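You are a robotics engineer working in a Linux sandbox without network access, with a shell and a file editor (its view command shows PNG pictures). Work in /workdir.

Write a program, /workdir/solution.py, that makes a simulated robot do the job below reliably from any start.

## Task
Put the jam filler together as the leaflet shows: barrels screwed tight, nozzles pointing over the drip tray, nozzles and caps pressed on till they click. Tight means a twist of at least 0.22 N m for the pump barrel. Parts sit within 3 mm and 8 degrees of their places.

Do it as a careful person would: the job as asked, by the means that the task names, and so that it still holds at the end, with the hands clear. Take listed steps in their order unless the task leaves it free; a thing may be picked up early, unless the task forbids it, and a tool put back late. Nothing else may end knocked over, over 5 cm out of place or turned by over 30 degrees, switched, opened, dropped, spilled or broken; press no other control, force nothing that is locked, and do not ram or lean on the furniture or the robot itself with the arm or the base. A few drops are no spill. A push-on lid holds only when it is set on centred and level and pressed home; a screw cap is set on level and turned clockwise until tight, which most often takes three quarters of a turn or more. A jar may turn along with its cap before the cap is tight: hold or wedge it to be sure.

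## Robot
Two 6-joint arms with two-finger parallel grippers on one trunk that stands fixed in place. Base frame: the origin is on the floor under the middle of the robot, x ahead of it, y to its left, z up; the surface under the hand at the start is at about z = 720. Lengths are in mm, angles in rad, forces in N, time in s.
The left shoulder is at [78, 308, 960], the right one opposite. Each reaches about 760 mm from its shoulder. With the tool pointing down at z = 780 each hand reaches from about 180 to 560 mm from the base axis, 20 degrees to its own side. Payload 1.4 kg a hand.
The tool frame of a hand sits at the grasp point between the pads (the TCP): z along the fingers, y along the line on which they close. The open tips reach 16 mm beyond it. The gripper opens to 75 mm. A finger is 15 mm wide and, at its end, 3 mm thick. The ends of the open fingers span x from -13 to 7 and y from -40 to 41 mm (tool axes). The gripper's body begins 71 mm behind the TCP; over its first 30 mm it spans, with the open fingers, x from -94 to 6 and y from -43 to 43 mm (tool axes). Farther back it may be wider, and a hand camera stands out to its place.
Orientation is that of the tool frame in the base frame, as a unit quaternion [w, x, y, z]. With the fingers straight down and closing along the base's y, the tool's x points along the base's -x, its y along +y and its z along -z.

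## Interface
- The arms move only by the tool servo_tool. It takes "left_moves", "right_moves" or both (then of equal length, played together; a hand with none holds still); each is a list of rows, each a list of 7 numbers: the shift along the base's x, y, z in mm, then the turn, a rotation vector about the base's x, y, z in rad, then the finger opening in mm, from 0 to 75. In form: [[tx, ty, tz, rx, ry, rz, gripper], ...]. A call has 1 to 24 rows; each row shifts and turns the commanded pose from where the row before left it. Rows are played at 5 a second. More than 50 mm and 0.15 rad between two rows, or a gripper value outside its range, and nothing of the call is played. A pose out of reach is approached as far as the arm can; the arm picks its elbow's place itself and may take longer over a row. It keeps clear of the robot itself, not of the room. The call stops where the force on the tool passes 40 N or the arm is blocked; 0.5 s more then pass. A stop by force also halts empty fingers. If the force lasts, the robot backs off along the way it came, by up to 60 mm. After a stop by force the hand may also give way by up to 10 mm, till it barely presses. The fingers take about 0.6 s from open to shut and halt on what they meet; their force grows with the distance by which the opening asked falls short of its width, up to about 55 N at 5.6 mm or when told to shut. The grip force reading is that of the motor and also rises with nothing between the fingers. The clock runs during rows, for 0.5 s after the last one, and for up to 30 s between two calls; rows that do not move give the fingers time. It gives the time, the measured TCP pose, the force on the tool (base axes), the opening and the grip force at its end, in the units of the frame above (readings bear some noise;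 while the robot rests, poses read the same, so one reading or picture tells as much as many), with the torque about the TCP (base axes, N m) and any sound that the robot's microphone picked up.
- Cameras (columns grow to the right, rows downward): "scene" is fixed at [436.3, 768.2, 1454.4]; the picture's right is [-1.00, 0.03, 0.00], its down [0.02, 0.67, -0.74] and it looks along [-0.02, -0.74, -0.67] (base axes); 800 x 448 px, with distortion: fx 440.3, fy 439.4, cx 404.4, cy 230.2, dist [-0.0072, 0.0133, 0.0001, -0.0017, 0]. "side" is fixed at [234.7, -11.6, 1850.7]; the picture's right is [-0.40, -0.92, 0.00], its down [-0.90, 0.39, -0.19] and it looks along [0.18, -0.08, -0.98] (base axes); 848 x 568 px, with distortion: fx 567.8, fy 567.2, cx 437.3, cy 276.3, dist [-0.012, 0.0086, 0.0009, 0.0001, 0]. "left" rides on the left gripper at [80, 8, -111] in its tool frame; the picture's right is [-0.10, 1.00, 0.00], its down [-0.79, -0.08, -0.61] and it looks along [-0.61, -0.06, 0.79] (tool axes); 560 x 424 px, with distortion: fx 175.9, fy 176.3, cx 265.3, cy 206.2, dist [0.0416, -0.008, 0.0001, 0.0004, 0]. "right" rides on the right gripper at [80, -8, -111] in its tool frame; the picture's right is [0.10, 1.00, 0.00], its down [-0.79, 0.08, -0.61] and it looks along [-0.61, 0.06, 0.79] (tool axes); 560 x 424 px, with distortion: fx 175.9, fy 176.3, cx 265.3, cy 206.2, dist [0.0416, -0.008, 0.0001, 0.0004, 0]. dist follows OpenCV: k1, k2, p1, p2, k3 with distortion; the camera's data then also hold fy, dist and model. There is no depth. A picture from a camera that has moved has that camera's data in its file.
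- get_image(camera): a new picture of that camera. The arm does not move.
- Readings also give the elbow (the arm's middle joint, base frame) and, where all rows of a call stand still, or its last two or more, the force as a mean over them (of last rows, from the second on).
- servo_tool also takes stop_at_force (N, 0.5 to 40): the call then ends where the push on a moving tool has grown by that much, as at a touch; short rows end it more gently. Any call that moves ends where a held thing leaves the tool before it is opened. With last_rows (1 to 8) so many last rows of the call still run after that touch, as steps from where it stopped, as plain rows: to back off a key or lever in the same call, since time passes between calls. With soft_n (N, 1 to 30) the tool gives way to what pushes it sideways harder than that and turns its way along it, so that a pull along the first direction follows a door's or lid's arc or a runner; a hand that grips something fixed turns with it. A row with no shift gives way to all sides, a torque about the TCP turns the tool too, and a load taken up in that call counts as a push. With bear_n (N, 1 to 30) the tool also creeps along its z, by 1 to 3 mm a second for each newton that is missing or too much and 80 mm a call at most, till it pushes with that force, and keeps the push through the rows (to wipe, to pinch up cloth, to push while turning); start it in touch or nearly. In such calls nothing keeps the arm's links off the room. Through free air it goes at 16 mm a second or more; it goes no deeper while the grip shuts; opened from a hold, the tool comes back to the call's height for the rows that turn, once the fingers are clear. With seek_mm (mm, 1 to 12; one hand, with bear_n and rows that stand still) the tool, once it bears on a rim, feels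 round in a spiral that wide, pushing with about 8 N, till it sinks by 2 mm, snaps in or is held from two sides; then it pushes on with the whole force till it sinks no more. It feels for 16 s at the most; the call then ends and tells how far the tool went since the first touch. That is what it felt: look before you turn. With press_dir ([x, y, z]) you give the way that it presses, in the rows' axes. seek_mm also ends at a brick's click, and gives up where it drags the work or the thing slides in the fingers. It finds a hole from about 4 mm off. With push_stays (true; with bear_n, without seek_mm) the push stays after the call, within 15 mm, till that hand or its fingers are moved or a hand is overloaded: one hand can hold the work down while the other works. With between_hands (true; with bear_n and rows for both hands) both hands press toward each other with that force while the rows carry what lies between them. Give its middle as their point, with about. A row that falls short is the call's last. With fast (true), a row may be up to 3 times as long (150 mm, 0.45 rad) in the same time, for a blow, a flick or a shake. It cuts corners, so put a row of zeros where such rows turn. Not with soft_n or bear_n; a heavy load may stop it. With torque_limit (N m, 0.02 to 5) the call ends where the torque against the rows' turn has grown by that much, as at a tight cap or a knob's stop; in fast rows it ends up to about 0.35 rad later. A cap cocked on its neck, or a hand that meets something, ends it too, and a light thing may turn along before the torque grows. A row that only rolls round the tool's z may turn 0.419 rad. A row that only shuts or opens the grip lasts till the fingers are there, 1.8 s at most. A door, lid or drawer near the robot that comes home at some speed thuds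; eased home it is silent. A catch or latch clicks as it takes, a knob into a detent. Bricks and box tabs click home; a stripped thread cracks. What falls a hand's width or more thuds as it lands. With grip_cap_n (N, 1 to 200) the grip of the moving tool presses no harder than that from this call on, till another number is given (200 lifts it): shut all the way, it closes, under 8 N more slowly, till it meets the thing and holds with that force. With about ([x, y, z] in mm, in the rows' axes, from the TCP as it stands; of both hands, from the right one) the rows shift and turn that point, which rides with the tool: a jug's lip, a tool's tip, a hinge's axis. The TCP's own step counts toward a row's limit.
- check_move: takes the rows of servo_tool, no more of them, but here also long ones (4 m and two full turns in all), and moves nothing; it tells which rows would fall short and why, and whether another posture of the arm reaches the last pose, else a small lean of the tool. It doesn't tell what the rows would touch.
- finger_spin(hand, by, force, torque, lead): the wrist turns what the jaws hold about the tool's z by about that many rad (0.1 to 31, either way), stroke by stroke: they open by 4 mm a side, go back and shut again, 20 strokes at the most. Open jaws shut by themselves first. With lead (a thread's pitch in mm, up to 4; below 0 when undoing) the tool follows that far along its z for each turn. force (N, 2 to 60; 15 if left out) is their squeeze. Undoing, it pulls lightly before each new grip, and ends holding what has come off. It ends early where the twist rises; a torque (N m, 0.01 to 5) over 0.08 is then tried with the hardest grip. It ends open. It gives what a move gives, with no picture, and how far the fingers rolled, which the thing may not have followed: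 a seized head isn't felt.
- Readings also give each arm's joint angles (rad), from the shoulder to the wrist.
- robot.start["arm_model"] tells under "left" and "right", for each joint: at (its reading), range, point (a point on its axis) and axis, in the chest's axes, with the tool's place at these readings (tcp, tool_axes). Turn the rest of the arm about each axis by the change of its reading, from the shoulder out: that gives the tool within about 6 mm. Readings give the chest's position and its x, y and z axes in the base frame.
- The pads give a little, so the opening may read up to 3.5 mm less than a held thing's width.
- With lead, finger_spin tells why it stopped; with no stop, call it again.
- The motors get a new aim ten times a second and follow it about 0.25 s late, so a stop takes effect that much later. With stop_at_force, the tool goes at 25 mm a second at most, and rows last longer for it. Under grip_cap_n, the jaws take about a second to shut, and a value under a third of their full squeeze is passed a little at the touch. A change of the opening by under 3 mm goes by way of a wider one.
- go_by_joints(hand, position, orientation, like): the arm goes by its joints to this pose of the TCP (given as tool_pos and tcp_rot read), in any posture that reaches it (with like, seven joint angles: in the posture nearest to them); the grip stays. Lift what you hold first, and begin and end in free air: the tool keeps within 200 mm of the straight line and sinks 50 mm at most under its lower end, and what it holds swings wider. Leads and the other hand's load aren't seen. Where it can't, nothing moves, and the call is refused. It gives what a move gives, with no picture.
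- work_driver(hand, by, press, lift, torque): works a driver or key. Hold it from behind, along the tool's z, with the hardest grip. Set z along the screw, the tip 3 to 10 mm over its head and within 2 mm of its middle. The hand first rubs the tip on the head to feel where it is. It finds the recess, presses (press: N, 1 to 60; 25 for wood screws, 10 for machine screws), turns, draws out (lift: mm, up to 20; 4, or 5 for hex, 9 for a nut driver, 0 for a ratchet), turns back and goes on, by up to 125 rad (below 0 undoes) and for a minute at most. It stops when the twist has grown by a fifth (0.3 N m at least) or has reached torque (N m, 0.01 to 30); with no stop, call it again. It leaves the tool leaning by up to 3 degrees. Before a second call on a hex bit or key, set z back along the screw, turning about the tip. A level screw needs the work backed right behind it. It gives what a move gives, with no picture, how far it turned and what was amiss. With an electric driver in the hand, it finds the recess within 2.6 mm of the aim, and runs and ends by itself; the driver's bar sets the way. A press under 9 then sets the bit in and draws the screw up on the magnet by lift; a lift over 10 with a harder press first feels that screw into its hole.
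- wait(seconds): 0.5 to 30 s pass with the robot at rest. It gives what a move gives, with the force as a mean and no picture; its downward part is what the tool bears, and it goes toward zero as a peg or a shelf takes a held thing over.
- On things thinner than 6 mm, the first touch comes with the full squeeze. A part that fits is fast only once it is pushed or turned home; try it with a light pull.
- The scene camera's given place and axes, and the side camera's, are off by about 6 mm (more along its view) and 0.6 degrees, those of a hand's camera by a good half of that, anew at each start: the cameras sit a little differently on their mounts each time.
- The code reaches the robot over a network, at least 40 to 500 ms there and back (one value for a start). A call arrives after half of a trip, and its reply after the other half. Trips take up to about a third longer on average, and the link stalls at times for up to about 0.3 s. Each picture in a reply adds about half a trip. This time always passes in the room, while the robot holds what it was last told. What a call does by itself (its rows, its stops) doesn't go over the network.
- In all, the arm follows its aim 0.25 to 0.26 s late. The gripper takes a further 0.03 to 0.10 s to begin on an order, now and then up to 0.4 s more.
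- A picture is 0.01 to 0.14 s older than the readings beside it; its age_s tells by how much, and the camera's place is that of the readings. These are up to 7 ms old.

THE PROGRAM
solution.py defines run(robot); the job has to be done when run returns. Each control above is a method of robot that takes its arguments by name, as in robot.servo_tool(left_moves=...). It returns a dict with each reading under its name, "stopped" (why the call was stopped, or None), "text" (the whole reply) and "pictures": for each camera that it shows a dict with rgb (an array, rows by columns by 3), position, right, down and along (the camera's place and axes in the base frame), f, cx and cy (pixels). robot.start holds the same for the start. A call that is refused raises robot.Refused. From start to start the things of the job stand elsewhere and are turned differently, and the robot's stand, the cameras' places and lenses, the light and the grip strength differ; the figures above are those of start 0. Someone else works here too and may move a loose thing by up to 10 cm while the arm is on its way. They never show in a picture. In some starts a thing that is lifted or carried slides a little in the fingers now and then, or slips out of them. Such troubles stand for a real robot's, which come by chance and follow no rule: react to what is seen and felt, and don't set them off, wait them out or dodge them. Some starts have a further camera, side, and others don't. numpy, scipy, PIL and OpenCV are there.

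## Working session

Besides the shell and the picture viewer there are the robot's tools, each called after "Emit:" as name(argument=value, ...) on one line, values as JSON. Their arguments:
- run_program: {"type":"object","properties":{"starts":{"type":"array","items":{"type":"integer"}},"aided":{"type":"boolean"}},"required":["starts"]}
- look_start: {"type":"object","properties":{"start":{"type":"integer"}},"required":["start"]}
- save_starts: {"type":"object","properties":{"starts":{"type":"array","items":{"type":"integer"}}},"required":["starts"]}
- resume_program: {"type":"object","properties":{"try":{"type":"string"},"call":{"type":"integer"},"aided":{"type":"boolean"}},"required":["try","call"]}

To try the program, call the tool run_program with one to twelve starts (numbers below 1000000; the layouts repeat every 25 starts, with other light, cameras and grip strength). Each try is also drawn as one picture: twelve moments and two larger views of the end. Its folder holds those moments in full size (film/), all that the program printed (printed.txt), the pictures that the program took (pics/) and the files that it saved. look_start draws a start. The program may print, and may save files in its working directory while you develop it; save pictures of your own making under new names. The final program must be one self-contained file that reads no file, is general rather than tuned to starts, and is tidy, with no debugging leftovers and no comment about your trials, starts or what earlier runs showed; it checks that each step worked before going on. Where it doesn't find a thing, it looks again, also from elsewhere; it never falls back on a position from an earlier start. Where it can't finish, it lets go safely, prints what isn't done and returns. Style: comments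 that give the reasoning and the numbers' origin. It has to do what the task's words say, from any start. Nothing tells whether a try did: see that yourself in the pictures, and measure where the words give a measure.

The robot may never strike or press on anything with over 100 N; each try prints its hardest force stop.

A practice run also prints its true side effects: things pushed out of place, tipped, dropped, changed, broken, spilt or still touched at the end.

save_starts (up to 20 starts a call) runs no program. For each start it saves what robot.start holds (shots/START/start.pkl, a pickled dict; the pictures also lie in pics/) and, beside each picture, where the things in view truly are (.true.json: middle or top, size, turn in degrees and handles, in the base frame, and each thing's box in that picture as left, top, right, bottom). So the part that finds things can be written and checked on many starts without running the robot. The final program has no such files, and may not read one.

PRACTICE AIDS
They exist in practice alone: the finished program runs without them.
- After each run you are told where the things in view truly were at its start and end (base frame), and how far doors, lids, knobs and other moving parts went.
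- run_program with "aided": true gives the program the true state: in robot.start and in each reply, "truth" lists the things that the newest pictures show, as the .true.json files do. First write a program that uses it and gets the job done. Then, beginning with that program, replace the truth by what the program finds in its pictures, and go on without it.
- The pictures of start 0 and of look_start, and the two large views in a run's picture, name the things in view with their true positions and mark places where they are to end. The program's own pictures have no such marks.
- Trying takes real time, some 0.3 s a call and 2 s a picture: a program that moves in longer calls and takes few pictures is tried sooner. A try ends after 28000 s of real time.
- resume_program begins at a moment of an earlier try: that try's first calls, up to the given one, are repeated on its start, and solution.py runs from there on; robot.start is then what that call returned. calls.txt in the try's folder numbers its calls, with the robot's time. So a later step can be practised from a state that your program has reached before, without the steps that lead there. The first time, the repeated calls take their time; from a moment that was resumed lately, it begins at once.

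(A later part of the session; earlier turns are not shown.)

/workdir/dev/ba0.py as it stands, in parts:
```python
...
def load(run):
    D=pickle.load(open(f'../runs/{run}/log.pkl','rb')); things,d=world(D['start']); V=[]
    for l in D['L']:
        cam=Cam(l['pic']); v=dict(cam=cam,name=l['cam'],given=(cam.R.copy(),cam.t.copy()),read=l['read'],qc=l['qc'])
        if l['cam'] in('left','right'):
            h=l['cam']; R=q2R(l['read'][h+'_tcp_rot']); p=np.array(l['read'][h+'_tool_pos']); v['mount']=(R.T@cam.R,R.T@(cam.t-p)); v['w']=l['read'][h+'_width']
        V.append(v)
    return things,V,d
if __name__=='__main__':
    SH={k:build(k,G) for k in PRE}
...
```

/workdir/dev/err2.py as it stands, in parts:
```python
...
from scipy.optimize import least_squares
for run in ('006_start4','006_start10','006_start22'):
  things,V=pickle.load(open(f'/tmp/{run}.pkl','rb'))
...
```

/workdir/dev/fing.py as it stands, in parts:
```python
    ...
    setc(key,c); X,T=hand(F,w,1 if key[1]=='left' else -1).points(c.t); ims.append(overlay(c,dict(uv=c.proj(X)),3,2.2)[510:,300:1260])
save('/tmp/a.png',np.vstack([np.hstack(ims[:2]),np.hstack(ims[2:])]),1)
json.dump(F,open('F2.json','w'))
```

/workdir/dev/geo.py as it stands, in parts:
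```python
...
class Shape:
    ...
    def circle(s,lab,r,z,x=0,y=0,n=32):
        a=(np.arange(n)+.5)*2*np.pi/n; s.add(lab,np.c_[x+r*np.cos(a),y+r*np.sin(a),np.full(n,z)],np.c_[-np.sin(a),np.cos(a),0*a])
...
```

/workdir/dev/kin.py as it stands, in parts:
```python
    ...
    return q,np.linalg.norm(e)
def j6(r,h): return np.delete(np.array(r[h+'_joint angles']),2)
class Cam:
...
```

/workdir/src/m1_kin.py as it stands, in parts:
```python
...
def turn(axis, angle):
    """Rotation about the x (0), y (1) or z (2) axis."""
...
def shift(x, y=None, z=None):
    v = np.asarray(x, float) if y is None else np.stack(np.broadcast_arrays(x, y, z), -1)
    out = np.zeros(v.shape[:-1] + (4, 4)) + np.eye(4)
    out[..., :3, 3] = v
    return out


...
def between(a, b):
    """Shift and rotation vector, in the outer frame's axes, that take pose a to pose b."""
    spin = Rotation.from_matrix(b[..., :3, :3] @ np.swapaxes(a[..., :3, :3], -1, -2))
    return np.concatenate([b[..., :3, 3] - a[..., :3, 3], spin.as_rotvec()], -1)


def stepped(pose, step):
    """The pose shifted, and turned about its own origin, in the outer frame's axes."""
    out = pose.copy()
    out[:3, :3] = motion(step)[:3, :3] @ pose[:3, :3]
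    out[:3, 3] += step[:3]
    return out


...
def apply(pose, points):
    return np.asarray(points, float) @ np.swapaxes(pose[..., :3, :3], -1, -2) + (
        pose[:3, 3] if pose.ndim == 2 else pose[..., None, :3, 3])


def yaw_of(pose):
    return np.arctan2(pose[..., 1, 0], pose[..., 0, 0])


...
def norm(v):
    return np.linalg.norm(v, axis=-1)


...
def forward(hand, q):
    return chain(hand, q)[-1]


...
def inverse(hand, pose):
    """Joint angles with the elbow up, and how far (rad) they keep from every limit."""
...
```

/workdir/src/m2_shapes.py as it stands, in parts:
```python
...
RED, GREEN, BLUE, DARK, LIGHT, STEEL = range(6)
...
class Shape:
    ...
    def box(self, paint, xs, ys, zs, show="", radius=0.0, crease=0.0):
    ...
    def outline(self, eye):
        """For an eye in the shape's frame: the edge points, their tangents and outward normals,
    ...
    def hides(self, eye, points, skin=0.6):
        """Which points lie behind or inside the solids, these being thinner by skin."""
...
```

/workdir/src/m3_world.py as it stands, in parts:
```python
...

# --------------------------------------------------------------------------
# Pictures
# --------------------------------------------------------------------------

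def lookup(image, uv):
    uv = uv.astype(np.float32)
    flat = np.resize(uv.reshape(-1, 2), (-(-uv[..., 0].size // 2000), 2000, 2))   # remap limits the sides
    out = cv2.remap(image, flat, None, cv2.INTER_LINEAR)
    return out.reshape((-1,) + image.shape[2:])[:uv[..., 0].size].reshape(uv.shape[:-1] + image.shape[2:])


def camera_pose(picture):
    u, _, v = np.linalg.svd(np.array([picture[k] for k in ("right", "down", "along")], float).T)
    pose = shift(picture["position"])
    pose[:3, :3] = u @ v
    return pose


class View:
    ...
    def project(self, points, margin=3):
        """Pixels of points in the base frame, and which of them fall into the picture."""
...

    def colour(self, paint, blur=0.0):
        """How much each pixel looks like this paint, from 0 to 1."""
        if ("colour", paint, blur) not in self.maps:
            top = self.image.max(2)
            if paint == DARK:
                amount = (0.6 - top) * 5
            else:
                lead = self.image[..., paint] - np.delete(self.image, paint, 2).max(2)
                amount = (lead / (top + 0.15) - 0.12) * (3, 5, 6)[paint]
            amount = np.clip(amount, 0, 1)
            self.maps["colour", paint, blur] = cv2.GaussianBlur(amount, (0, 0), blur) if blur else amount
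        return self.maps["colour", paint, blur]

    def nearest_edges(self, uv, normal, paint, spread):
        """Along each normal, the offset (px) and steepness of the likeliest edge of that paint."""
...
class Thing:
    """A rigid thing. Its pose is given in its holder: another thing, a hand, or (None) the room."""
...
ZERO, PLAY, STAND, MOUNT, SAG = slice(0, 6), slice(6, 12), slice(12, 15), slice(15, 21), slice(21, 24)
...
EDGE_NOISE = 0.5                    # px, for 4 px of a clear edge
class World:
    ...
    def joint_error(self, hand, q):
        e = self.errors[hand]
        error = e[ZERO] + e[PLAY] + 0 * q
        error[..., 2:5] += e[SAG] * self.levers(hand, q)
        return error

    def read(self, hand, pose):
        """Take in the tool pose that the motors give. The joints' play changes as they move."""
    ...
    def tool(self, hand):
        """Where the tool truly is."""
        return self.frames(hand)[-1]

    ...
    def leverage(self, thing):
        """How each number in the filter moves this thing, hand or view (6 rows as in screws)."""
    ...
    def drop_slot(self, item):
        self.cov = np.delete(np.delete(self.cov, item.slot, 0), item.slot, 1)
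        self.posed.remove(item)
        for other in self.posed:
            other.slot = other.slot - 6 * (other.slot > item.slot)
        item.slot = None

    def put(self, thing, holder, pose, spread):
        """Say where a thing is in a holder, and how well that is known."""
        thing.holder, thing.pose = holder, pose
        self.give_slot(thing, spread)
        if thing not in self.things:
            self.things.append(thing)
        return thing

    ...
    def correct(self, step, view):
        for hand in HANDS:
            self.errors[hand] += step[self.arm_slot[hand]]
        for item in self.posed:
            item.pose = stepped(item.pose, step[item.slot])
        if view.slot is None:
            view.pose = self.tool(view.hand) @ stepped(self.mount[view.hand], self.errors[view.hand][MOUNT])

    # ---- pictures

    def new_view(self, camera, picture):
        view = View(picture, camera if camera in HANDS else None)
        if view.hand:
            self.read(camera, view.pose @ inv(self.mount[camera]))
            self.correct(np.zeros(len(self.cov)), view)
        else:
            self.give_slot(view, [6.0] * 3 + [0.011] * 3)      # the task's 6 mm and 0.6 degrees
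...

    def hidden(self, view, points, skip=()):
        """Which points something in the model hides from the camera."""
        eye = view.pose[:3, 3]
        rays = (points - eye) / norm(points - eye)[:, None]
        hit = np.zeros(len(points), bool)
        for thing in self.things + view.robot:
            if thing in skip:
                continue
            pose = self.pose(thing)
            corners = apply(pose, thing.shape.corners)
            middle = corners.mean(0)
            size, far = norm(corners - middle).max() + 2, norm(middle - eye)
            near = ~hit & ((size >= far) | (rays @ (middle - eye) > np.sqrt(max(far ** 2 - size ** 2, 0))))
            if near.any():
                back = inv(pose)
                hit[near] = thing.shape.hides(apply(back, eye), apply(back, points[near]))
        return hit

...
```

```bash
cd /workdir/src && python - <<'E'
s=open('m3_world.py').read()
s=s[:s.index('    def hidden(self, view')]
s+='''    def hidden(self, view, points, but=None):
        """Which points something in the model hides from the camera; but names, for each point,
        a thing that is not to count."""
        eye = view.pose[:3, 3]
        rays = (points - eye) / norm(points - eye)[:, None]
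        hit = np.zeros(len(points), bool)
        for thing in self.things + view.robot:
            pose = self.pose(thing)
            corners = apply(pose, thing.shape.corners)
            middle = corners.mean(0)
            size, far = norm(corners - middle).max() + 2, norm(middle - eye)
            near = ~hit & ((size >= far) | (rays @ (middle - eye) > np.sqrt(max(far ** 2 - size ** 2, 0))))
            if but is not None:
                near &= but != thing
            if near.any():
                back = inv(pose)
                hit[near] = thing.shape.hides(apply(back, eye), apply(back, points[near]))
        return hit

    def edges(self, view, things):
        """The edge points of these things that the view should show."""
        columns = []
        for i, thing in enumerate(things):
            pose = self.pose(thing)
            points, along, out, paint, weight = thing.shape.outline(apply(inv(pose), view.pose[:3, 3]))
            columns.append((np.full(len(points), i), apply(pose, points), along @ pose[:3, :3].T,
                            out @ pose[:3, :3].T, paint, weight, thing.shape.edges[:, 15],
                            np.arange(len(points)),  #DEV
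                            ))
        e = Edges(*(np.concatenate(c) for c in zip(*columns)))
        e = e.only((e.weight > 0) & view.project(e.point, 6)[1])
        # The gripper's solids are drawn generously and would hide its own edges.
        but = np.array([t if t in view.robot else None for t in things])[e.owner]
        return e.only(~self.hidden(view, e.point, but)).seen_by(view)

    def fit(self, view, things=None, spreads=(2.5, 1.4, 0.9)):
        """Update the filter so that the model's edges lie on the picture's, searching ever more narrowly.

        Returns for each thing how much edge should show (in lengths of 4 px) and the share found.
        """
        if things is None:
            things = self.things + [p for p in view.robot if view.hand and p.holder == view.hand]
        total = np.zeros(len(self.cov))
        for spread in spreads:
            e = self.edges(view, things)
            if len(e.point) < 5:
                return {thing: (0.0, 0.0) for thing in things}
            camera, push = self.leverage(view), np.hstack([e.gradient, np.cross(e.point, e.gradient)])
            slopes = np.zeros((len(push), len(self.cov)))
            for i in np.unique(e.owner):
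                slopes[e.owner == i] = push[e.owner == i] @ (self.leverage(things[i]) - camera)
            used = np.flatnonzero(np.abs(slopes).max(0) > 1e-7)
            slopes, prior = slopes[:, used], self.cov[np.ix_(used, used)]
            window = np.minimum(spread, np.sqrt(((slopes @ prior) * slopes).sum(1) * 2 + 0.8))
            offset, steep = view.nearest_edges(e.uv, e.normal, e.paint, window)
            clear = steep ** 2 / (steep ** 2 + 0.05 ** 2)
            target, miss = offset + slopes @ total[used], offset
            for _ in range(4):
                weight = e.weight * clear / (1 + (miss / (0.7 * window)) ** 2) ** 2 / EDGE_NOISE ** 2
                info = slopes.T @ (slopes * weight[:, None])
                blend = np.eye(len(used)) + info @ prior
                pull = np.linalg.solve(blend, slopes.T @ (weight * target))
                miss = target - slopes @ (prior @ pull)
            step = self.cov[:, used] @ pull - total
            self.correct(step, view)
            total += step
        self.cov -= self.cov[:, used] @ np.linalg.solve(blend, info) @ self.cov[used]
        self.cov = (self.cov + self.cov.T) / 2
        self.last = e, miss, steep, things  #DEV
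        found = (np.abs(miss) < 0.8) & (steep > 0.035)
        due, got = (np.bincount(e.owner, e.weight * k, len(things)) for k in (1, found))
        return {thing: (due[i], got[i] / max(due[i], 1e-6)) for i, thing in enumerate(things)}

    def aim(self, view):
        """A hand's camera may look several degrees off at first, too far for the edges to be matched:
        try turns of it, keep the one that puts the most spots on their colours, and feed it to the filter."""
        spots = {paint: np.vstack([np.zeros((0, 3))] + [apply(self.pose(t), t.shape.spots) for t in self.things
                                                       if t.shape.paint == paint and t.holder not in HANDS])
                 for paint in (RED, GREEN, BLUE)}
        eye, best = view.pose[:3, 3], np.zeros(3)
        for degrees, count, blur in ((1.5, 6, 2.5), (0.5, 3, 1.0)):
            steps = np.radians(degrees) * np.arange(-count, count + 1)
            turns = best + np.stack(np.meshgrid(steps, steps, steps), -1).reshape(-1, 3)
            back = Rotation.from_rotvec(turns).as_matrix()
            score = -0.5 * (norm(turns) / 0.1) ** 2
            for paint, points in spots.items():
                if len(points):
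                    score += lookup(view.colour(paint, blur), view.project(eye + (points - eye) @ back)[0]).sum(1)
            best = turns[score.argmax()]
        # The turn found stands for shifts as well, so it is the spots' pixels that are measured.
        points = np.vstack(list(spots.values()))
        goal, seen = view.project(eye + (points - eye) @ Rotation.from_rotvec(best).as_matrix())
        total = np.zeros(len(self.cov))
        for _ in range(3):
            uv, still = view.project(points)
            pts, miss = points[seen & still], (goal - uv)[seen & still].ravel()
            gradient = view.gradient(pts).reshape(-1, 3)
            slopes = -np.hstack([gradient, np.cross(pts.repeat(2, 0), gradient)]) @ self.leverage(view)
            gain = self.cov @ slopes.T @ np.linalg.inv(slopes @ self.cov @ slopes.T + 36 * np.eye(len(miss)))
            step = gain @ (miss + slopes @ total) - total
            self.correct(step, view)
            total += step
'''
s=s.replace('''    def colour(self, paint''','''    def gradient(self, points):
        """How the pixels (2 rows) of points in view change as the points move."""
        uv = self.project(points, -9)[0]
        return np.stack([(self.project(points + 0.02 * axis, -9)[0] - uv) / 0.02 for axis in np.eye(3)], -1)

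    def colour(self, paint''')
s=s.replace('''

# --------------------------------------------------------------------------
# The world model''','''

class Edges:
    """Edge points of the model: whose they are, where, along and outward, their paint, weight and length."""

    def __init__(self, *columns):
        self.columns = columns
        self.owner, self.point, self.along, self.out, self.paint, self.weight, self.length = columns[:7]

    def only(self, keep):
        return Edges(*(c[keep] for c in self.columns))

    def seen_by(self, view):
        """Add the pixel, the outward normal there, and how a shift of the point moves it along that."""
        self.uv, gradient = view.project(self.point)[0], view.gradient(self.point)
        along, out = ((gradient @ v[..., None])[..., 0] for v in (self.along, self.out))
        self.normal = along[:, ::-1] * (1, -1) / (norm(along)[:, None] + 1e-9)
        self.normal *= np.where((self.normal * out).sum(1) < 0, -1, 1)[:, None]
        self.gradient = (self.normal[:, None] @ gradient)[:, 0]
        self.weight = self.weight * np.minimum(norm(along) * self.length / 4, 1)
        return self


# --------------------------------------------------------------------------
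# The world model''')
open('m3_world.py','w').write(s)
E
cat > /workdir/dev/util.py <<'E'
import sys; sys.path.insert(0,'/workdir/src')
from m3_world import *
import pickle,time
np.set_printoptions(precision=1,suppress=True,linewidth=170)
NAME={'drip tray':'tray','pump valve':'valve','seal ring':'ring','piston':'piston','push bar':'bar','jam hopper':'hopper','follower plate':'follower','hopper lid':'lid','pump barrel':'barrel','piston cap':'cap','filling nozzle':'nozzle'}
def true_poses(truth):
    out=[]
    for t in truth:
        k=NAME[t['name']]; c=t['centre']; T=shift(c[0],c[1],t['foot_top_z'][0])@turn(2,np.radians(t['yaw']))
        if k=='nozzle': T=T@turn(2,np.pi/2)@shift(26.5,0,0)
        out.append((k,T))
    return out
def reading_pose(r,h):
    w,x,y,z=r[h+'_tcp_rot']; T=shift(r[h+'_tool_pos']); T[:3,:3]=Rotation.from_quat([x,y,z,w]).as_matrix(); return T
def overlay(w,view,scale=2,box=None,gain=None):
    e,miss,steep,things=w.last
    im=np.clip(view.rgb*(gain or 135/np.median(view.rgb)),0,255).astype(np.uint8)
    im=cv2.resize(im,None,fx=scale,fy=scale,interpolation=cv2.INTER_CUBIC)
    for p,m,s in zip(e.uv,miss,steep):
        cv2.circle(im,tuple(((p+.5)*scale*8-4).astype(int)),9,(0,255,0) if abs(m)<.8 and s>.035 else (255,0,255),-1,cv2.LINE_AA,3)
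    if box: im=im[box[1]*scale:box[3]*scale,box[0]*scale:box[2]*scale]
    return im
def save(fn,ims,cols=2):
    if not isinstance(ims,list): ims=[ims]; cols=1
    H=max(i.shape[0] for i in ims);W=max(i.shape[1] for i in ims)
    ims=[np.pad(i,((0,H-i.shape[0]),(0,W-i.shape[1]),(0,0))) for i in ims]; ims+=[ims[0]*0]*(-len(ims)%cols)
    cv2.imwrite(fn,np.vstack([np.hstack(ims[i:i+cols]) for i in range(0,len(ims),cols)])[:,:,::-1])
E
cat > /workdir/dev/t1.py <<'E'
from util import *
import collections
def replay(run,base,show=(),verbose=True,stats=None):
    D=pickle.load(open(f'/workdir/runs/{run}/log.pkl','rb')); st=D['start']; w=World()
    for h in HANDS:
        T=reading_pose(st,h); w.read(h,T); w.width[h]=75; w.mount[h]=inv(T)@camera_pose(st['pictures'][h])
    tp=true_poses(st['truth']); hop=[T for k,T in tp if k=='hopper'][0]; noz=[T for k,T in tp if k=='nozzle'][0]
    rack=shift(hop[0,3],hop[1,3],720)@turn(2,yaw_of(noz)); tp+=[('nozzle',noz@shift(0,-110,0)),('rack',rack),('base',shift(*base,720))]
    for k,T in tp: w.put(Thing(k,None),None,T.copy(),[.4,.4,.02,0,0,.01] if k not in('base','rack','nozzle') else [2,2,.02,0,0,.01])
    seen=set(); ims=[]
    for i,l in enumerate(D['L']):
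        for h in HANDS: w.read(h,reading_pose(l['read'],h)); w.width[h]=l['read'][h+'_width']
        t0=time.time(); v=w.new_view(l['cam'],l['pic']); first=l['cam'] not in seen; seen.add(l['cam'])
        if v.hand and first: w.aim(v)
        before=w.tool(v.hand) if v.hand else v.pose
        r=w.fit(v,spreads=(8,5,3,2,1.4,.9) if first else (2.5,1.4,.9)); after=w.tool(v.hand) if v.hand else v.pose
        due=sum(a for a,b in r.values()); d=between(before,after)
        if verbose and (i<6 or i%5==0 or 28<=i<31): print(i,l['cam'],f'{time.time()-t0:.2f}s due {due:.0f} found {sum(a*b for a,b in r.values())/due:.2f}',d[:3],d[3:]*1e3)
        if stats is not None and v.hand and not first: stats(w,v,r,d)
        if i in show: ims.append(overlay(w,v,2))
        if not v.hand: w.drop_slot(v)
    if verbose:
        for h in HANDS: e=w.errors[h]; print(h,e[ZERO]*1e3,e[STAND],e[MOUNT][:3],e[MOUNT][3:]*1e3,e[SAG]*1e3)
        print([(t.kind,between(T,t.pose)[:2]) for (k,T),t in zip(tp,w.things) if k in('base','rack','barrel','nozzle')], w.things[-1].pose[:3,3],yaw_of(w.things[-1].pose))
    if ims: save('/tmp/a.png',ims)
RUNS=(('006_start4',(515,-50)),('006_start10',(515,0)),('006_start22',(565,50)))
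if __name__=='__main__':
    for run,b in RUNS[::-1]: replay(run,b,(2,22,32,40))
E
cd /workdir/dev && export OMP_NUM_THREADS=1 OPENBLAS_NUM_THREADS=1 && python t1.py
```

```text
0 scene 0.35s due 652 found 0.75 [-3.2 -1.4 -7.6] [-3.9  1.2 -1.1]
1 side 0.31s due 1058 found 0.67 [ 5.6 -2.7  3.6] [ -3.5  -0.  -12.7]
2 left 0.59s due 792 found 0.64 [ 6.4 -2.4 -1.7] [ 1.5 21.6  3.7]
3 left 0.16s due 620 found 0.65 [-1.5  1.4  0.3] [12.5 -3.9 -2.2]
4 left 0.12s due 738 found 0.64 [ 1.6  0.9 -0.7] [-1.3  1.5 -1.7]
5 left 0.11s due 625 found 0.28 [-0.6  2.  -0.7] [-2.9  2.6  5.6]
10 left 0.18s due 864 found 0.66 [ 0.3  0.2 -0.2] [-4.7 -2.3  1.1]
15 left 0.15s due 688 found 0.64 [-1.9 -0.6  0.6] [-1.4  4.7  1.1]
20 left 0.14s due 744 found 0.67 [-0.7  0.4 -0.5] [2.7 2.1 1.8]
25 left 0.15s due 793 found 0.64 [-0.1 -0.7  0.3] [-1.8 -0.5 -2.1]
28 right 0.53s due 673 found 0.69 [ 0.7 -1.5  3.6] [10.5  6.6 -0.1]
29 right 0.17s due 713 found 0.66 [-0.   0.2 -0.6] [ 2.8 -0.2  1.4]
30 right 0.15s due 838 found 0.69 [ 0.8 -0.7 -0.2] [ 1.8 -5.8 -3.8]
35 right 0.14s due 769 found 0.73 [ 1.1 -1.9 -0.7] [-3.5  0.6 -4.2]
40 right 0.14s due 872 found 0.67 [ 0.9 -0.4 -0.5] [-3.6 -2.2 -0.8]
45 right 0.11s due 678 found 0.74 [ 0.7 -0.7 -1.4] [-0.8 -0.1 -3.6]
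50 right 0.12s due 675 found 0.65 [ 0.1 -1.2 -1.1] [-3.9  1.9  1.1]
left [ 7.3  6.5  0.5 90.9  5.4 43.3] [18.4  3.  -8.1] [-3. -3.  2.] [-3.   5.4 11.6] [-5.8  7.7  4.1]
right [ -5.4  10.2 -17.6  34.4  -8.7  34.8] [ 5.1 -2.1  0.6] [ 2.3 -1.1  4.7] [-3.9  3.7  7. ] [ 2.4  7.2 10.7]
[('barrel', array([-0.4,  0. ])), ('nozzle', array([-0.7,  0.6])), ('barrel', array([0.2, 0.1])), ('nozzle', array([-0.8,  0.9])), ('rack', array([-0.5,  0.2])), ('base', array([-0.1, -0.1]))] [564.9  49.9 720. ] 4.831312711136727e-05
0 scene 0.33s due 840 found 0.74 [ 5.2  2.4 -3.8] [4.  0.9 2.6]
1 side 0.33s due 948 found 0.60 [ 4.1 -1.8  3.3] [ 3.7 -5.7 -0.3]
2 left 0.50s due 789 found 0.71 [-4.1  2.1 -0.2] [8.7 5.7 7.3]
3 left 0.16s due 719 found 0.68 [ 1.9  0.2 -1. ] [-1.3 -5.3  5.2]
4 left 0.18s due 681 found 0.74 [-0.2  0.6 -1.7] [-1.2  3.3 -4.1]
5 left 0.13s due 783 found 0.65 [-1.  -1.1 -0.4] [-0.8  0.8 -3.4]
10 left 0.13s due 814 found 0.73 [ 0.5  0.2 -0.7] [-0.9  0.4  3.8]
15 left 0.12s due 620 found 0.76 [ 0.9  1.2 -0.9] [ 3.1 -1.7  1.1]
20 left 0.12s due 827 found 0.70 [0.1 1.8 1.3] [ 2.1 -0.9  4.1]
25 left 0.13s due 904 found 0.66 [-0.3  0.5 -1.1] [1.3 3.  1.4]
28 right 0.44s due 780 found 0.72 [5.1 0.7 3.1] [-7.3  6.3 -1.6]
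29 right 0.12s due 743 found 0.66 [-1.4 -1.7 -0.4] [-12.3   4.4  -0.1]
30 right 0.16s due 1013 found 0.68 [-0.4 -1.1 -1. ] [-0.9  3.8  2.6]
35 right 0.12s due 669 found 0.67 [-0.5 -0.4 -1.5] [-1.4  1.2  0.6]
40 right 0.13s due 565 found 0.42 [-1.1 -0.8 -1.1] [ 4.1  7.7 -6.3]
45 right 0.13s due 892 found 0.68 [-0.2  1.7  1.4] [ 3.  -3.   3.2]
50 right 0.13s due 667 found 0.69 [ 0.8 -0.9  0.7] [-2.7 -2.8 -3.5]
left [ -5.2   7.5  -6.9 -35.4 -13.8  12.7] [-5.9  1.6  6.1] [-7.8 -0.2  3.7] [4.1 3.1 3.3] [ 6.1  4.7 19. ]
right [ 16.7   7.5 -31.5  68.9  55.7 -11.7] [13.3  2.6  0.1] [ 3.5 -1.3 -1.6] [-1.3  1.5  4.6] [ 8.1  6.  15. ]
[('barrel', array([-0. , -0.2])), ('nozzle', array([ 0.2, -0. ])), ('barrel', array([-0.5, -0. ])), ('nozzle', array([-0.5,  0.2])), ('rack', array([-1.1,  0.7])), ('base', array([0.2, 0.1]))] [515.2   0.1 720. ] -0.0002678132911191087
0 scene 0.29s due 683 found 0.71 [2.9 1.4 2.4] [4.  7.3 7. ]
1 side 0.28s due 986 found 0.67 [-1.6 -1.9  0.1] [5.1 2.8 1.9]
2 left 0.47s due 758 found 0.68 [-2.7  5.6  1.5] [-11.3 -25.4   9.4]
3 left 0.14s due 694 found 0.68 [ 2.  -2.1 -1.8] [-5.  -0.7  4. ]
4 left 0.12s due 730 found 0.74 [-2.2  2.1 -1.1] [ 3.4  2.5 -0. ]
5 left 0.13s due 716 found 0.66 [ 0.8  1.  -0.7] [1.2 1.1 4.9]
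10 left 0.12s due 605 found 0.72 [ 0.2 -0.6 -0.1] [-0.4 -2.3 -3.9]
15 left 0.12s due 728 found 0.14 [ 0.2  0.2 -0.3] [ 0.3 -0.2  0.4]
20 left 0.15s due 845 found 0.64 [-0.8 -1.4  0.4] [-3.2  1.  -8.4]
25 left 0.12s due 739 found 0.63 [-0.8  0.1  0.5] [3.3 3.4 5.1]
28 right 0.47s due 829 found 0.76 [-1.9 -0.2  1.9] [ 7.8 -8.4  4.6]
29 right 0.13s due 769 found 0.46 [ 3.1  0.9 -2. ] [-8.3 11.6 -1.9]
30 right 0.12s due 676 found 0.31 [ 0.1 -0.2  1.6] [ 0.9 -5.3 -0.2]
35 right 0.15s due 974 found 0.72 [-0.2 -0.9  1.6] [ 1.  -0.4 -3.8]
40 right 0.15s due 903 found 0.69 [ 1.2 -0.7 -1.1] [-2.8 -4.6 -0.1]
45 right 0.16s due 1041 found 0.70 [-0.1  0.  -0.9] [-0.2  0.4  0.8]
50 right 0.14s due 610 found 0.73 [ 0.5 -0.6 -1.1] [ 1.   1.2 -6.8]
left [-23.5  15.5 -32.7 -42.7 -67.2  35.8] [-12.5   5.7   5. ] [ 2.1 -2.1 -0.6] [4.3 0.4 2.7] [ 9.4  4.7 15.2]
right [  6.8  -2.   24.2 -36.8   9.7 -49.3] [1.4 1.2 8.3] [-3.9 -2.5  1.3] [ 1.6 -1.4 -2.4] [ 4.5 13.1 16.5]
[('barrel', array([-0.1, -0.1])), ('nozzle', array([0.1, 0.3])), ('barrel', array([-0.4,  0.4])), ('nozzle', array([-0.3,  0.5])), ('rack', array([-1.4,  0.8])), ('base', array([-0. ,  0.2]))] [515.  -49.8 720. ] 0.001549416052318889
```

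```bash
cd /workdir/dev && export OMP_NUM_THREADS=1 OPENBLAS_NUM_THREADS=1 && python -c "
from t1 import *
replay('006_start4',(515,-50),(15,30,22,40),False)
D=pickle.load(open('/workdir/runs/006_start4/log.pkl','rb'))
for i in (14,15,16,29,30,31):
    l=D['L'][i]; h=l['cam']; st=D['start']; M=inv(reading_pose(st,h))@camera_pose(st['pictures'][h])
    d=between(reading_pose(l['read'],h),camera_pose(l['pic'])@inv(M)); print(i,d[:3],d[3:]*1e3,l['pic'].get('age_s'),l['read']['stopped'],l['read'][h+'_ft_force'],(inverse(h,reading_pose(l['read'],h))[0]-l['qc'])*1e3)
print({k:v for k,v in l['pic'].items() if k!='rgb'})
im=cv2.imread('/tmp/a.png'); cv2.imwrite('/tmp/a.png',cv2.resize(im,None,fx=.85,fy=.85,interpolation=cv2.INTER_AREA))
"
```

```text
14 [ 0.3 -0.4 -0.2] [-0.9 -0.4 -2.7] 0.032 None [2.7, -2.3, -0.4] [-0.4  4.3  0.3  8.7 -7.9 -4. ]
15 [-0.5 -0.1 -0.4] [-2.2  1.8 -3.5] 0.017 None [1.4, -0.8, -1.1] [ -0.2 -17.   37.1 -10.8   7.    8.5]
16 [-1.3  0.1 -0.1] [-1.8  1.6 -1.6] 0.042 None [-2.2, 2.2, -0.1] [ -0.7  -7.8  14.9 -12.2  -1.3  -4.2]
29 [-0.4  0.6  0.4] [1.4 2.8 0. ] 0.025 None [4.4, 2.0, 1.0] [  0.6  -6.7  18.5 -11.9   9.8  12.8]
30 [-0.4  0.5  0.2] [ 0.3  2.1 -0.8] 0.04 None [3.4, 1.4, 0.4] [-1.3  2.1  6.   2.7  3.9 -6.4]
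31 [0.  0.5 0.2] [ 0.8  2.2 -1.8] 0.015 None [-0.6, -0.7, -0.3] [-0.2 -3.4  0.3 -7.2 -7.9 -9.8]
{'position': array([ 354. , -125.4,  983.7]), 'right': array([-0.4,  0.9, -0. ]), 'down': array([0.5, 0.2, 0.8]), 'along': array([ 0.8,  0.3, -0.6]), 'f': 175.9, 'cx': 265.3, 'cy': 206.2, 'fy': 176.3, 'dist': array([ 0., -0.,  0.,  0.,  0.]), 'model': 'radial', 'age_s': 0.015}
```

View /tmp/a.png

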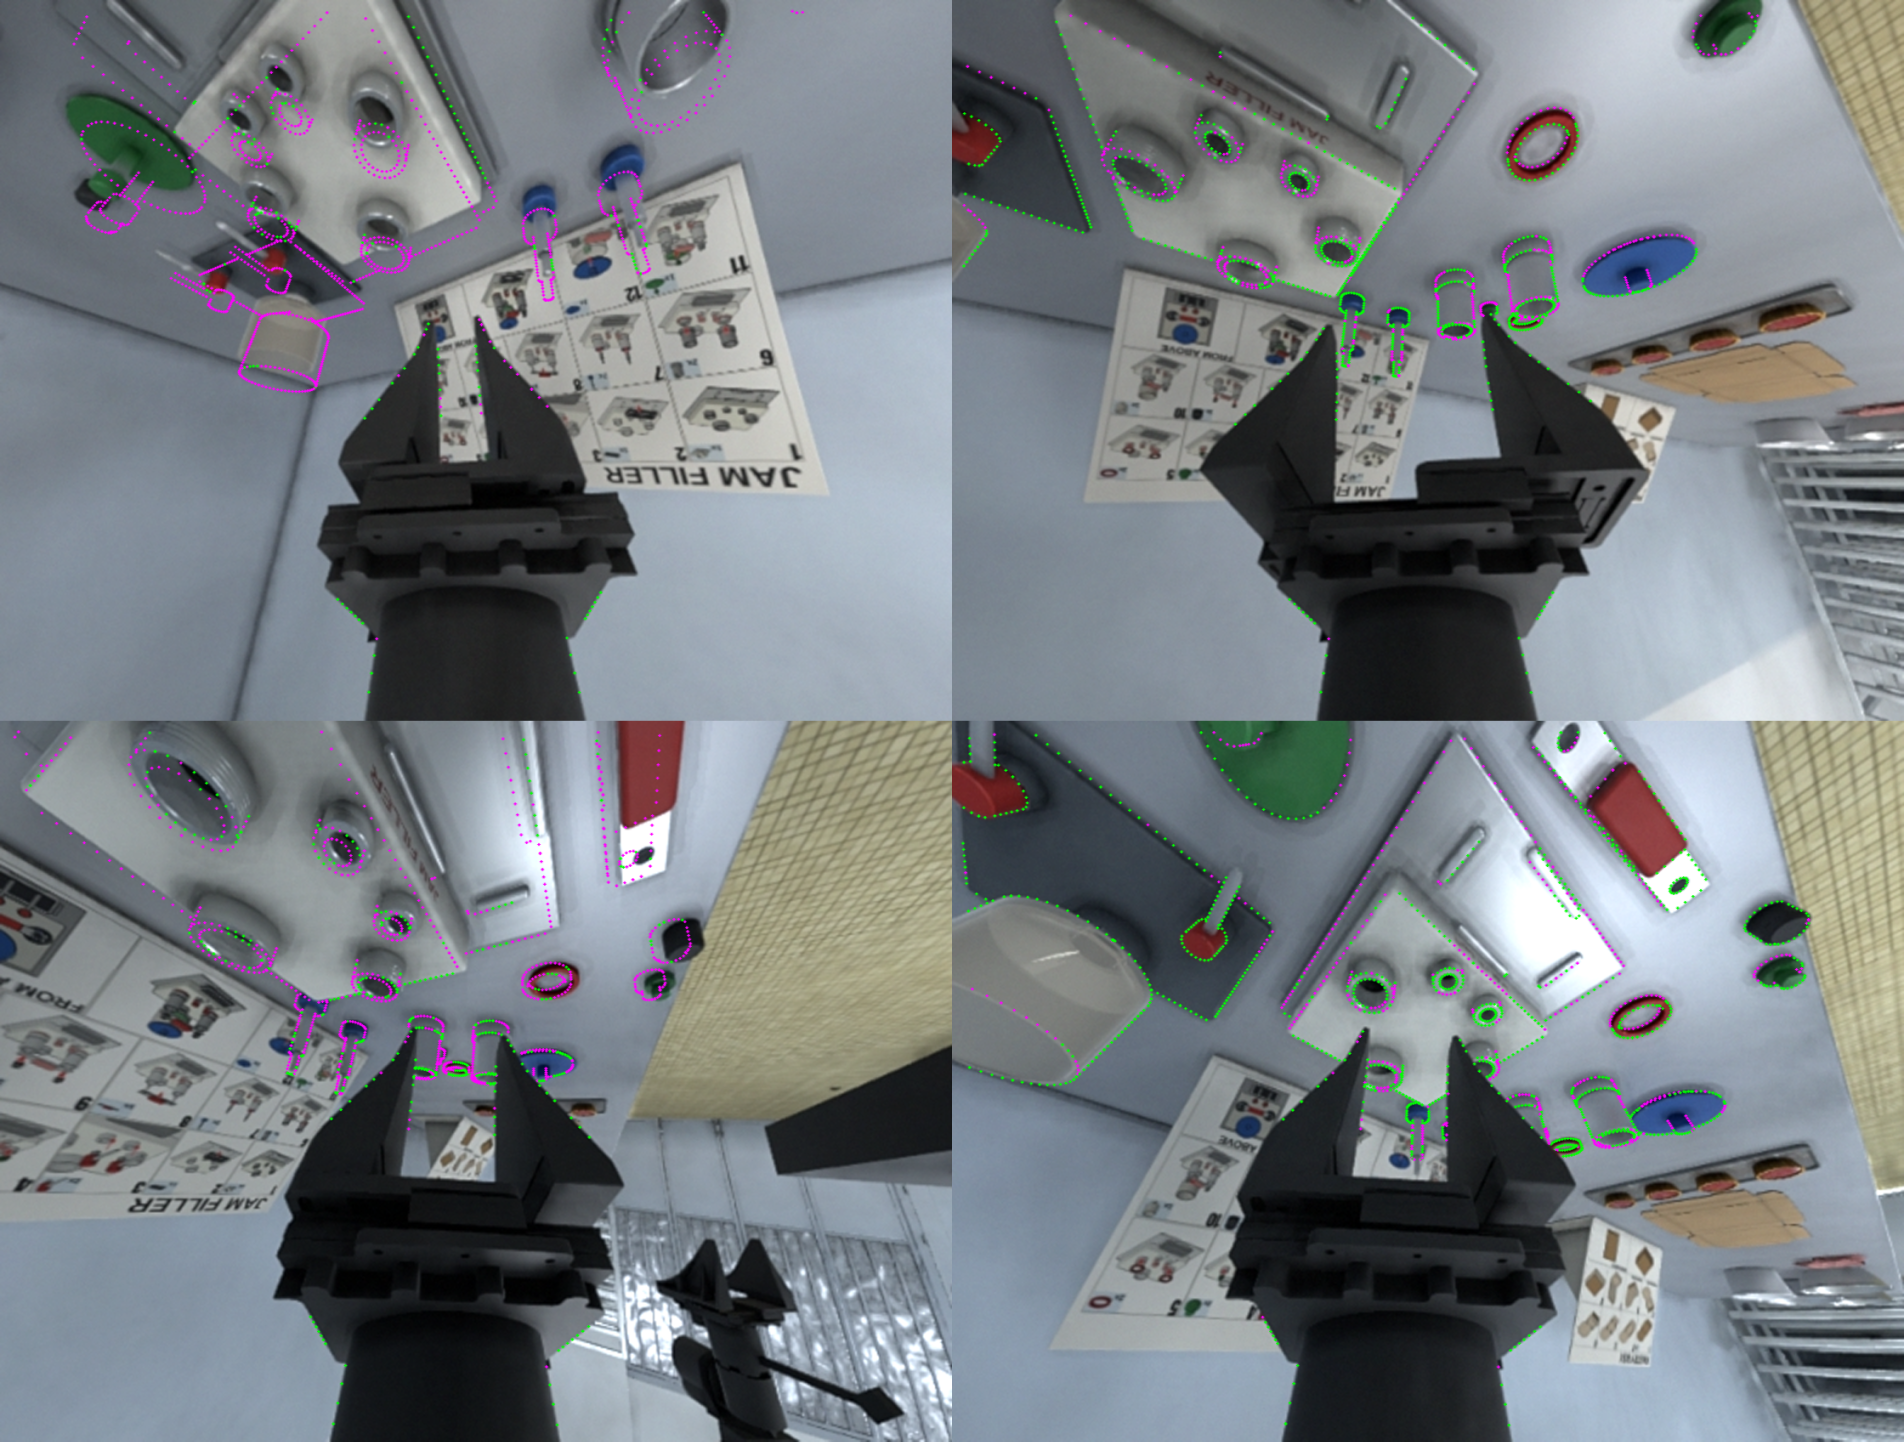

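```bash
cd /workdir/dev && export OMP_NUM_THREADS=1 OPENBLAS_NUM_THREADS=1 && cat > /tmp/x.py <<'E'
import sys; sys.path.insert(0,'/workdir/dev')
from t1 import *
np.set_printoptions(precision=2,suppress=True,linewidth=200)
for run,b in RUNS:
    D=pickle.load(open(f'/workdir/runs/{run}/log.pkl','rb')); k=[0]; 
    idx=[i for i,l in enumerate(D['L']) if i not in (0,1,2,28)]
    def stats(w,v,r,d):
        i=idx[k[0]]; k[0]+=1; l=D['L'][i]
        due=sum(a for a,b in r.values()); f=sum(a*b for a,b in r.values())/due
        if f<.56: print(run,i,v.hand,round(f,2),'qmine',w.joints[v.hand],'qread',np.delete(l['read'][v.hand+'_joint angles'],2),'room',inverse(v.hand,reading_pose(l['read'],v.hand))[1].round(2))
    replay(run,b,(),False,stats)
E
python /tmp/x.py
```

```text
006_start4 15 left 0.14 qmine [0.47 1.12 0.34 1.28 1.57 0.01] qread [0.47 1.15 0.29 1.3  1.58 0.01] room -0.13
006_start4 16 left 0.15 qmine [0.66 0.86 0.98 1.21 1.57 0.01] qread [0.66 0.87 0.98 1.21 1.57 0.01] room 0.32
006_start4 29 right 0.46 qmine [ 0.33  1.    0.56  1.22  1.38 -0.48] qread [ 0.33  1.    0.57  1.22  1.38 -0.48] room 0.14
006_start4 30 right 0.31 qmine [ 0.6   0.5   1.7   0.41  1.35 -0.37] qread [ 0.6   0.5   1.7   0.41  1.35 -0.37] room 1.13
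006_start4 36 right 0.41 qmine [ 0.3   0.98  0.8   1.06  1.2  -0.85] qread [ 0.3   0.98  0.8   1.06  1.2  -0.85] room 0.36
006_start4 43 right 0.41 qmine [0.47 0.49 1.62 0.45 1.73 0.24] qread [0.47 0.49 1.62 0.45 1.73 0.24] room 1.09
006_start4 49 right 0.56 qmine [ 0.5   0.5   1.55  0.65  1.4  -0.35] qread [ 0.5   0.5   1.55  0.65  1.4  -0.35] room 0.89
006_start10 17 left 0.49 qmine [ 0.6   0.51  1.55  0.7   1.53 -0.1 ] qread [ 0.6   0.51  1.55  0.7   1.53 -0.1 ] room 0.84
006_start10 40 right 0.42 qmine [ 0.39  1.22  0.49  1.24  1.2  -0.85] qread [ 0.39  1.24  0.44  1.26  1.2  -0.85] room 0.0
006_start10 41 right 0.14 qmine [0.6  0.82 1.06 1.12 1.56 0.  ] qread [0.6  0.82 1.05 1.12 1.57 0.  ] room 0.41
006_start10 49 right 0.39 qmine [0.56 1.08 0.55 1.13 1.79 0.49] qread [0.56 1.08 0.54 1.14 1.79 0.49] room 0.1
006_start22 5 left 0.28 qmine [0.51 1.11 0.48 1.34 2.13 1.24] qread [0.51 1.11 0.47 1.34 2.13 1.24] room 0.04
006_start22 7 left 0.51 qmine [0.11 0.89 0.84 1.31 1.69 0.84] qread [0.1  0.89 0.84 1.31 1.69 0.84] room 0.22
```

```bash
cd /workdir/dev && export OMP_NUM_THREADS=1 OPENBLAS_NUM_THREADS=1 && cat > /tmp/x.py <<'E'
import sys; sys.path.insert(0,'/workdir/dev')
from t1 import *
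from scipy.optimize import least_squares
np.set_printoptions(precision=1,suppress=True,linewidth=200)
OUT={}
for run,base in RUNS:
    D=pickle.load(open(f'/workdir/runs/{run}/log.pkl','rb')); st=D['start']
    for i,l in enumerate(D['L']):
        if l['cam'] not in HANDS: continue
        w=World()
        for h in HANDS:
            T=reading_pose(st,h); w.mount[h]=inv(T)@camera_pose(st['pictures'][h]); w.read(h,reading_pose(l['read'],h)); w.width[h]=l['read'][h+'_width']
        tp=true_poses(st['truth']); hop=[T for k,T in tp if k=='hopper'][0]; noz=[T for k,T in tp if k=='nozzle'][0]
        rack=shift(hop[0,3],hop[1,3],720)@turn(2,yaw_of(noz)); tp+=[('nozzle',noz@shift(0,-110,0)),('rack',rack),('base',shift(*base,720))]
        for k,T in tp: w.put(Thing(k,None),None,T.copy(),[.3,.3,.02,0,0,.003])
        v=w.new_view(l['cam'],l['pic']); w.aim(v); r=w.fit(v,spreads=(8,5,3,2,1.4,.9)); due=sum(a for a,b in r.values())
        OUT[run,i]=dict(h=v.hand,cam=v.pose,nom=camera_pose(l['pic'])@inv(w.mount[v.hand]),M=w.mount[v.hand],mount=w.errors[v.hand][MOUNT].copy(),f=sum(a*b for a,b in r.values())/due,q=np.delete(l['read'][v.hand+'_joint angles'],2),rp=reading_pose(l['read'],v.hand),qc=l['qc'])
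pickle.dump(OUT,open('/tmp/free.pkl','wb'))
print(np.array([o['f'] for o in OUT.values()])*100)
E
python /tmp/x.py
cat > /tmp/y.py <<'E'
import sys; sys.path.insert(0,'/workdir/dev')
from t1 import *
from scipy.optimize import least_squares
O=pickle.load(open('/tmp/free.pkl','rb'))
for run,h in (('006_start4','left'),('006_start4','right')):
    V=[(k[1],o) for k,o in O.items() if k[0]==run and o['h']==h and o['f']>.55]; w=World()
    q=np.array([inverse(h,o['nom'])[0] for i,o in V]); C=np.array([o['cam'] for i,o in V]); M=V[0][1]['M']
    def res(x):
        w.errors[h][:]=x; T=shift(x[STAND])@forward(h,q+w.joint_error(h,q))@stepped(M,x[MOUNT]); return between(T,C)*[1,1,1,200,200,200]
    s=least_squares(lambda x:np.r_[res(x).ravel(),x/ARM_SPREAD*.7],np.zeros(24),loss='soft_l1',x_scale=ARM_SPREAD); R=res(s.x)
    for (i,o),r,qq in zip(V,R,q): print(i,np.round(qq*10),r,round(o['f'],2),np.round(between(o['rp'],o['nom'])*[1,1,1,1e3,1e3,1e3]))
    print(s.x[ZERO]*1e3,s.x[STAND],s.x[MOUNT],s.x[SAG]*1e3)
E
python /tmp/y.py
```

```text
[67.9 67.4 68.2 65.4 67.6 71.  67.3 67.1 73.4 70.5 75.5 68.4 68.9 70.7 70.7 66.8 66.7 73.2 65.1 69.  64.  68.7 71.6 65.6 71.6 73.9 77.  74.8 67.8 71.7 75.4 69.  75.4 72.  72.1 70.6 76.9 71.8 68.4
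 70.7 76.4 68.5 72.5 69.3 74.1 70.8 68.6 69.5 75.2 77.4 71.5 78.9 71.5 67.6 74.  68.  63.8 67.3 75.2 73.7 74.9 72.4 74.8 73.1 69.2 76.  67.6 70.5 69.  74.4 70.4 70.  68.5 72.5 71.6 69.5 74.3 73.5
 74.1 67.1 70.6 66.9 71.8 76.3 71.8 52.7 70.7 74.4 75.1 73.6 72.8 71.1 69.7 75.9 71.5 71.2 71.2 71.8 72.7 70.5 71.  73.4 69.6 70.2 64.7 64.1 62.9 39.9 65.  44.  67.6 64.6 65.7 71.4 39.7 70.  65.7
 63.6 70.4 66.2 68.5 66.6 67.6 66.9 71.6 69.5 65.1 64.  67.7 69.7 70.  70.4 67.6 59.9 65.1 67.1 64.3 70.5 63.  65.1 73.7 72.3 62.4 71.8 69.6 69.1 71.5 71.6 61.8 68.5 66.8 69.7 67.1 63.2 61.  70.9]
2 [ 3.  5. 16.  5. 13. -5.] [ 0.3 -0.6  1.7 -0.  -0.3 -0.5] 0.68 [-1.  0. -0. -2.  1. -0.]
3 [  4.   7.  11.  12.  13. -12.] [-0.3 -1.3  0.5 -0.2 -0.5  0.2] 0.67 [-2.  1. -0. -1.  4. -2.]
4 [ 5. 10.  7. 10. 13. -5.] [-0.2  0.5  0.2 -0.2 -0.1 -0.6] 0.68 [-1.  0. -0. -1.  3. -1.]
5 [ 3.  8. 11.  9. 12. -8.] [-0.1  0.5  0.2  0.1  0.4  0.9] 0.65 [-1.  1. -0. -2.  4. -2.]
6 [ 5.  2. 19.  5. 15. -1.] [ 0.1  0.4  0.7 -0.1 -0.2  0. ] 0.68 [-1. -0. -0. -2.  2. -3.]
7 [ 6.  7. 11. 11. 16.  2.] [-0.1 -0.4 -0.6  0.1  0.   0.1] 0.71 [-1.  0.  0. -1.  3. -2.]
8 [ 7.  4. 15.  9. 20. 10.] [ 0.6 -0.6 -0.7  0.2  0.5  0.6] 0.67 [ 0. -0.  0. -1. -1. -1.]
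9 [ 5.  5. 16.  9. 15. -5.] [-0.1 -0.6  0.1 -0.  -0.6  0.3] 0.67 [-1.  0.  0. -2.  4. -2.]
10 [ 5.  6. 15.  6. 12. -6.] [-0.1 -0.8  0.7  0.3  0.1 -0.4] 0.73 [-2.  1. -0. -2.  3. -2.]
11 [ 8. 10.  8. 10. 18.  5.] [ 0.1  1.5 -0.9  0.4  0.4 -0.7] 0.71 [-1. -0. -0. -2.  2. -2.]
12 [ 7.  6. 14.  8. 15. -1.] [ 0.7  0.6 -0.4  0.7  0.5  0.2] 0.76 [-1.  1. -0. -1.  3. -1.]
13 [ 4.  9.  7. 13. 15. -1.] [-0.3  0.5  1.3 -0.4 -0.2  0.7] 0.68 [-1.  0. -0. -3.  2. -1.]
14 [ 6.  6. 12. 10. 19.  7.] [-0.6 -0.8 -0.6 -0.1  0.4 -0.6] 0.69 [ 0. -0. -0. -1. -0. -3.]
15 [ 5. 11.  3. 13. 16.  0.] [ 3.6 -1.7  7.2 -3.  -6.8  0.4] 0.71 [-0. -0. -0. -2.  2. -3.]
16 [ 7.  9. 10. 12. 16.  0.] [-6.3  4.7 -7.1  6.3  8.   0.1] 0.71 [-1.  0. -0. -2.  2. -2.]
17 [ 4.  5. 15.  7. 16.  0.] [ 0.2 -0.   0.7 -0.5 -0.3  0.1] 0.67 [-1. -0. -0. -2.  1. -2.]
18 [ 4.  4. 18.  5. 17.  3.] [ 0.4  0.2 -0.  -0.7 -0.3 -0.4] 0.67 [-0. -0. -0. -1. -1. -2.]
19 [ 4. 10.  8. 10. 13. -6.] [-0.6  1.2  0.3  0.1 -0.4  1. ] 0.73 [-2.  1. -0. -2.  2. -2.]
20 [ 4.  2. 19.  5. 16.  1.] [-0.6 -1.   0.2 -0.5 -0.3 -1. ] 0.65 [-0. -0. -0. -1.  2. -3.]
21 [ 4.  5. 16.  8. 13. -9.] [ 0.4 -1.4  0.8 -0.1 -0.3 -0.4] 0.69 [-1.  1. -0. -1.  3. -2.]
22 [ 7.  7. 13. 10. 21. 12.] [-0.6 -1.  -1.   0.3 -0.  -0.1] 0.64 [ 1. -0.  0. -0. -2. -3.]
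23 [ 7.  7. 13.  9. 14. -6.] [-0.1 -0.3 -0.9  0.3  0.3 -0.2] 0.69 [-1.  1.  0. -1.  2. -2.]
24 [ 7.  8. 12.  8. 17.  4.] [ 1.1  1.4  0.   0.4  0.1 -0.1] 0.72 [-1. -0. -1. -2.  1. -2.]
25 [ 3. 10.  7. 14. 16.  8.] [ 0.5  0.2  0.3  0.  -0.7  1.4] 0.66 [ 1. -0.  0. -2. -2.  1.]
26 [ 8.  8. 10. 10. 14. -4.] [-0.5  0.9 -2.9  0.4  0.3 -0.2] 0.72 [-1.  1.  0. -1.  2. -2.]
27 [ 7.  5. 16.  5. 14. -2.] [ 0.2  0.7 -1.3  0.3  0.1 -0.3] 0.74 [-1.  0. -0. -2.  3. -4.]
[-16.7  15.6 -19.4 -46.4 -67.3  39. ] [-11.1   7.5   5.4] [ 2.3 -1.3 -2.   0.   0.   0. ] [ 6.7 -4.3  2.9]
28 [ 4.  6. 14. 11. 16.  9.] [-0.4  1.2  1.1  0.2  0.   0.1] 0.77 [-0. -0.  0.  1.  0. -0.]
29 [ 3. 10.  6. 12. 14. -5.] [-0.   1.  -0.2  0.2  0.1  0.2] 0.75 [-0.  1.  0.  1.  3.  0.]
30 [ 6.  5. 17.  4. 13. -4.] [ 0.2 -0.7 -1.  -0.9 -0.   0.8] 0.68 [-0.  1.  0.  0.  2. -1.]
31 [ 5.  6. 13.  9. 16.  2.] [-0.1 -0.9 -0.3  0.3 -0.5 -0. ] 0.72 [ 0.  0.  0.  1.  2. -2.]
32 [ 4.  8. 11. 11. 20. 12.] [-0.1 -0.7 -0.   0.2 -0.5 -0. ] 0.75 [-0.  0.  0.  0.  1.  2.]
33 [ 5.  9.  8. 13. 16.  3.] [ 0.  -0.3 -0.2 -0.  -0.4 -0.4] 0.69 [-0.  0.  0.  2.  0.  1.]
34 [ 4.  6. 14. 11. 16. 10.] [-0.  -0.2 -0.2 -0.6  0.  -0.2] 0.75 [-0.  0.  0. -0.  1.  0.]
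35 [ 5.  7. 10. 12. 16.  5.] [ 1.  -0.3  1.2  0.1  0.2 -1. ] 0.72 [-0.  0.  0.  1.  1.  1.]
36 [ 3. 10.  8. 11. 12. -8.] [ 0.1 -1.4  1.1  0.2  0.  -0.9] 0.72 [-1.  1.  0.  2.  2. -1.]
37 [ 5.  7. 13. 10. 16.  0.] [-0.1 -0.1 -0.6 -0.2  0.1 -0.1] 0.71 [-0.  0.  0.  1.  2.  1.]
38 [ 4.  6. 13. 11. 17.  8.] [ 0.5 -0.3  1.   0.4  0.  -0.9] 0.77 [ 0. -0.  0.  1.  0. -0.]
39 [ 5. 10.  7. 14. 18. 12.] [-0.   1.   0.8  0.1  0.3 -0.1] 0.72 [-0. -0.  0.  0.  1.  0.]
40 [ 4.  8. 12. 10. 16. -1.] [-0.1 -0.  -0.5 -0.5 -0.1 -0.4] 0.68 [-0.  1.  0.  1.  3.  1.]
41 [ 5.  8.  8. 12. 13. -9.] [-0.5  0.7 -0.7 -0.2 -0.1  0. ] 0.71 [-1.  0.  1.  1.  4.  1.]
42 [ 5.  4. 16.  7. 20.  8.] [-0.6  0.1 -0.4 -0.   0.1  1.2] 0.76 [-0.  0.  0.  0.  1.  1.]
43 [ 5.  5. 16.  5. 17.  2.] [ 0.3 -0.1  0.7  0.1 -0.3  0.7] 0.68 [-0.  0.  0.  1.  3.  1.]
44 [ 4.  7. 12. 11. 17.  5.] [ 0.2  0.4  1.  -0.1 -0.4  0.1] 0.73 [-0. -0.  0.  2.  1.  1.]
45 [ 6.  7. 12. 10. 17.  4.] [-0.6  0.  -0.3 -0.2 -0.4 -0. ] 0.69 [-0.  0.  0.  2. -0. -1.]
46 [ 5.  5. 15. 10. 21. 12.] [ 0.7  0.  -0.2 -0.3  0.4 -0.6] 0.74 [-0. -0.  0.  0.  2.  2.]
47 [ 5.  9.  9. 10. 18.  5.] [-0.6  0.1 -0.1  0.3 -0.7  0.5] 0.71 [-0.  0.  0.  1. -0.  1.]
48 [ 5. 10.  7. 12. 18.  9.] [-0.1 -0.3 -0.7 -0.1  0.2  0.1] 0.69 [-0.  0.  0.  1.  0.  2.]
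49 [ 5.  5. 16.  7. 14. -3.] [-0.1  0.7  0.2 -1.1  0.3  0.4] 0.69 [-1.  0.  0.  1.  2.  0.]
50 [ 6.  7. 11. 12. 15. -5.] [ 0.3  0.6 -0.2 -0.5  0.  -1.2] 0.75 [-1.  0.  0.  1.  3. -1.]
51 [ 5.  7. 11. 10. 19.  7.] [-0.1 -0.2  0.1  0.1  0.1  0.6] 0.77 [-0.  0.  0.  2.  0. -0.]
52 [ 5.  4. 18.  6. 18.  5.] [ 0.1  0.5 -0.1 -0.2 -0.1  0.4] 0.71 [-0.  0.  0.  2.  1.  1.]
53 [ 5.  8. 11.  7. 19.  6.] [ 0.3 -1.  -0.2 -0.  -0.1  0.4] 0.79 [-0.  0.  0.  1.  1.  2.]
[ -1.5   6.2  -9.3  -9.6   7.5 -60.3] [-2.   2.7  1.1] [-2.9 -1.8 -0.8  0.  -0.   0. ] [ 3.8 -0.8  4.5]
```

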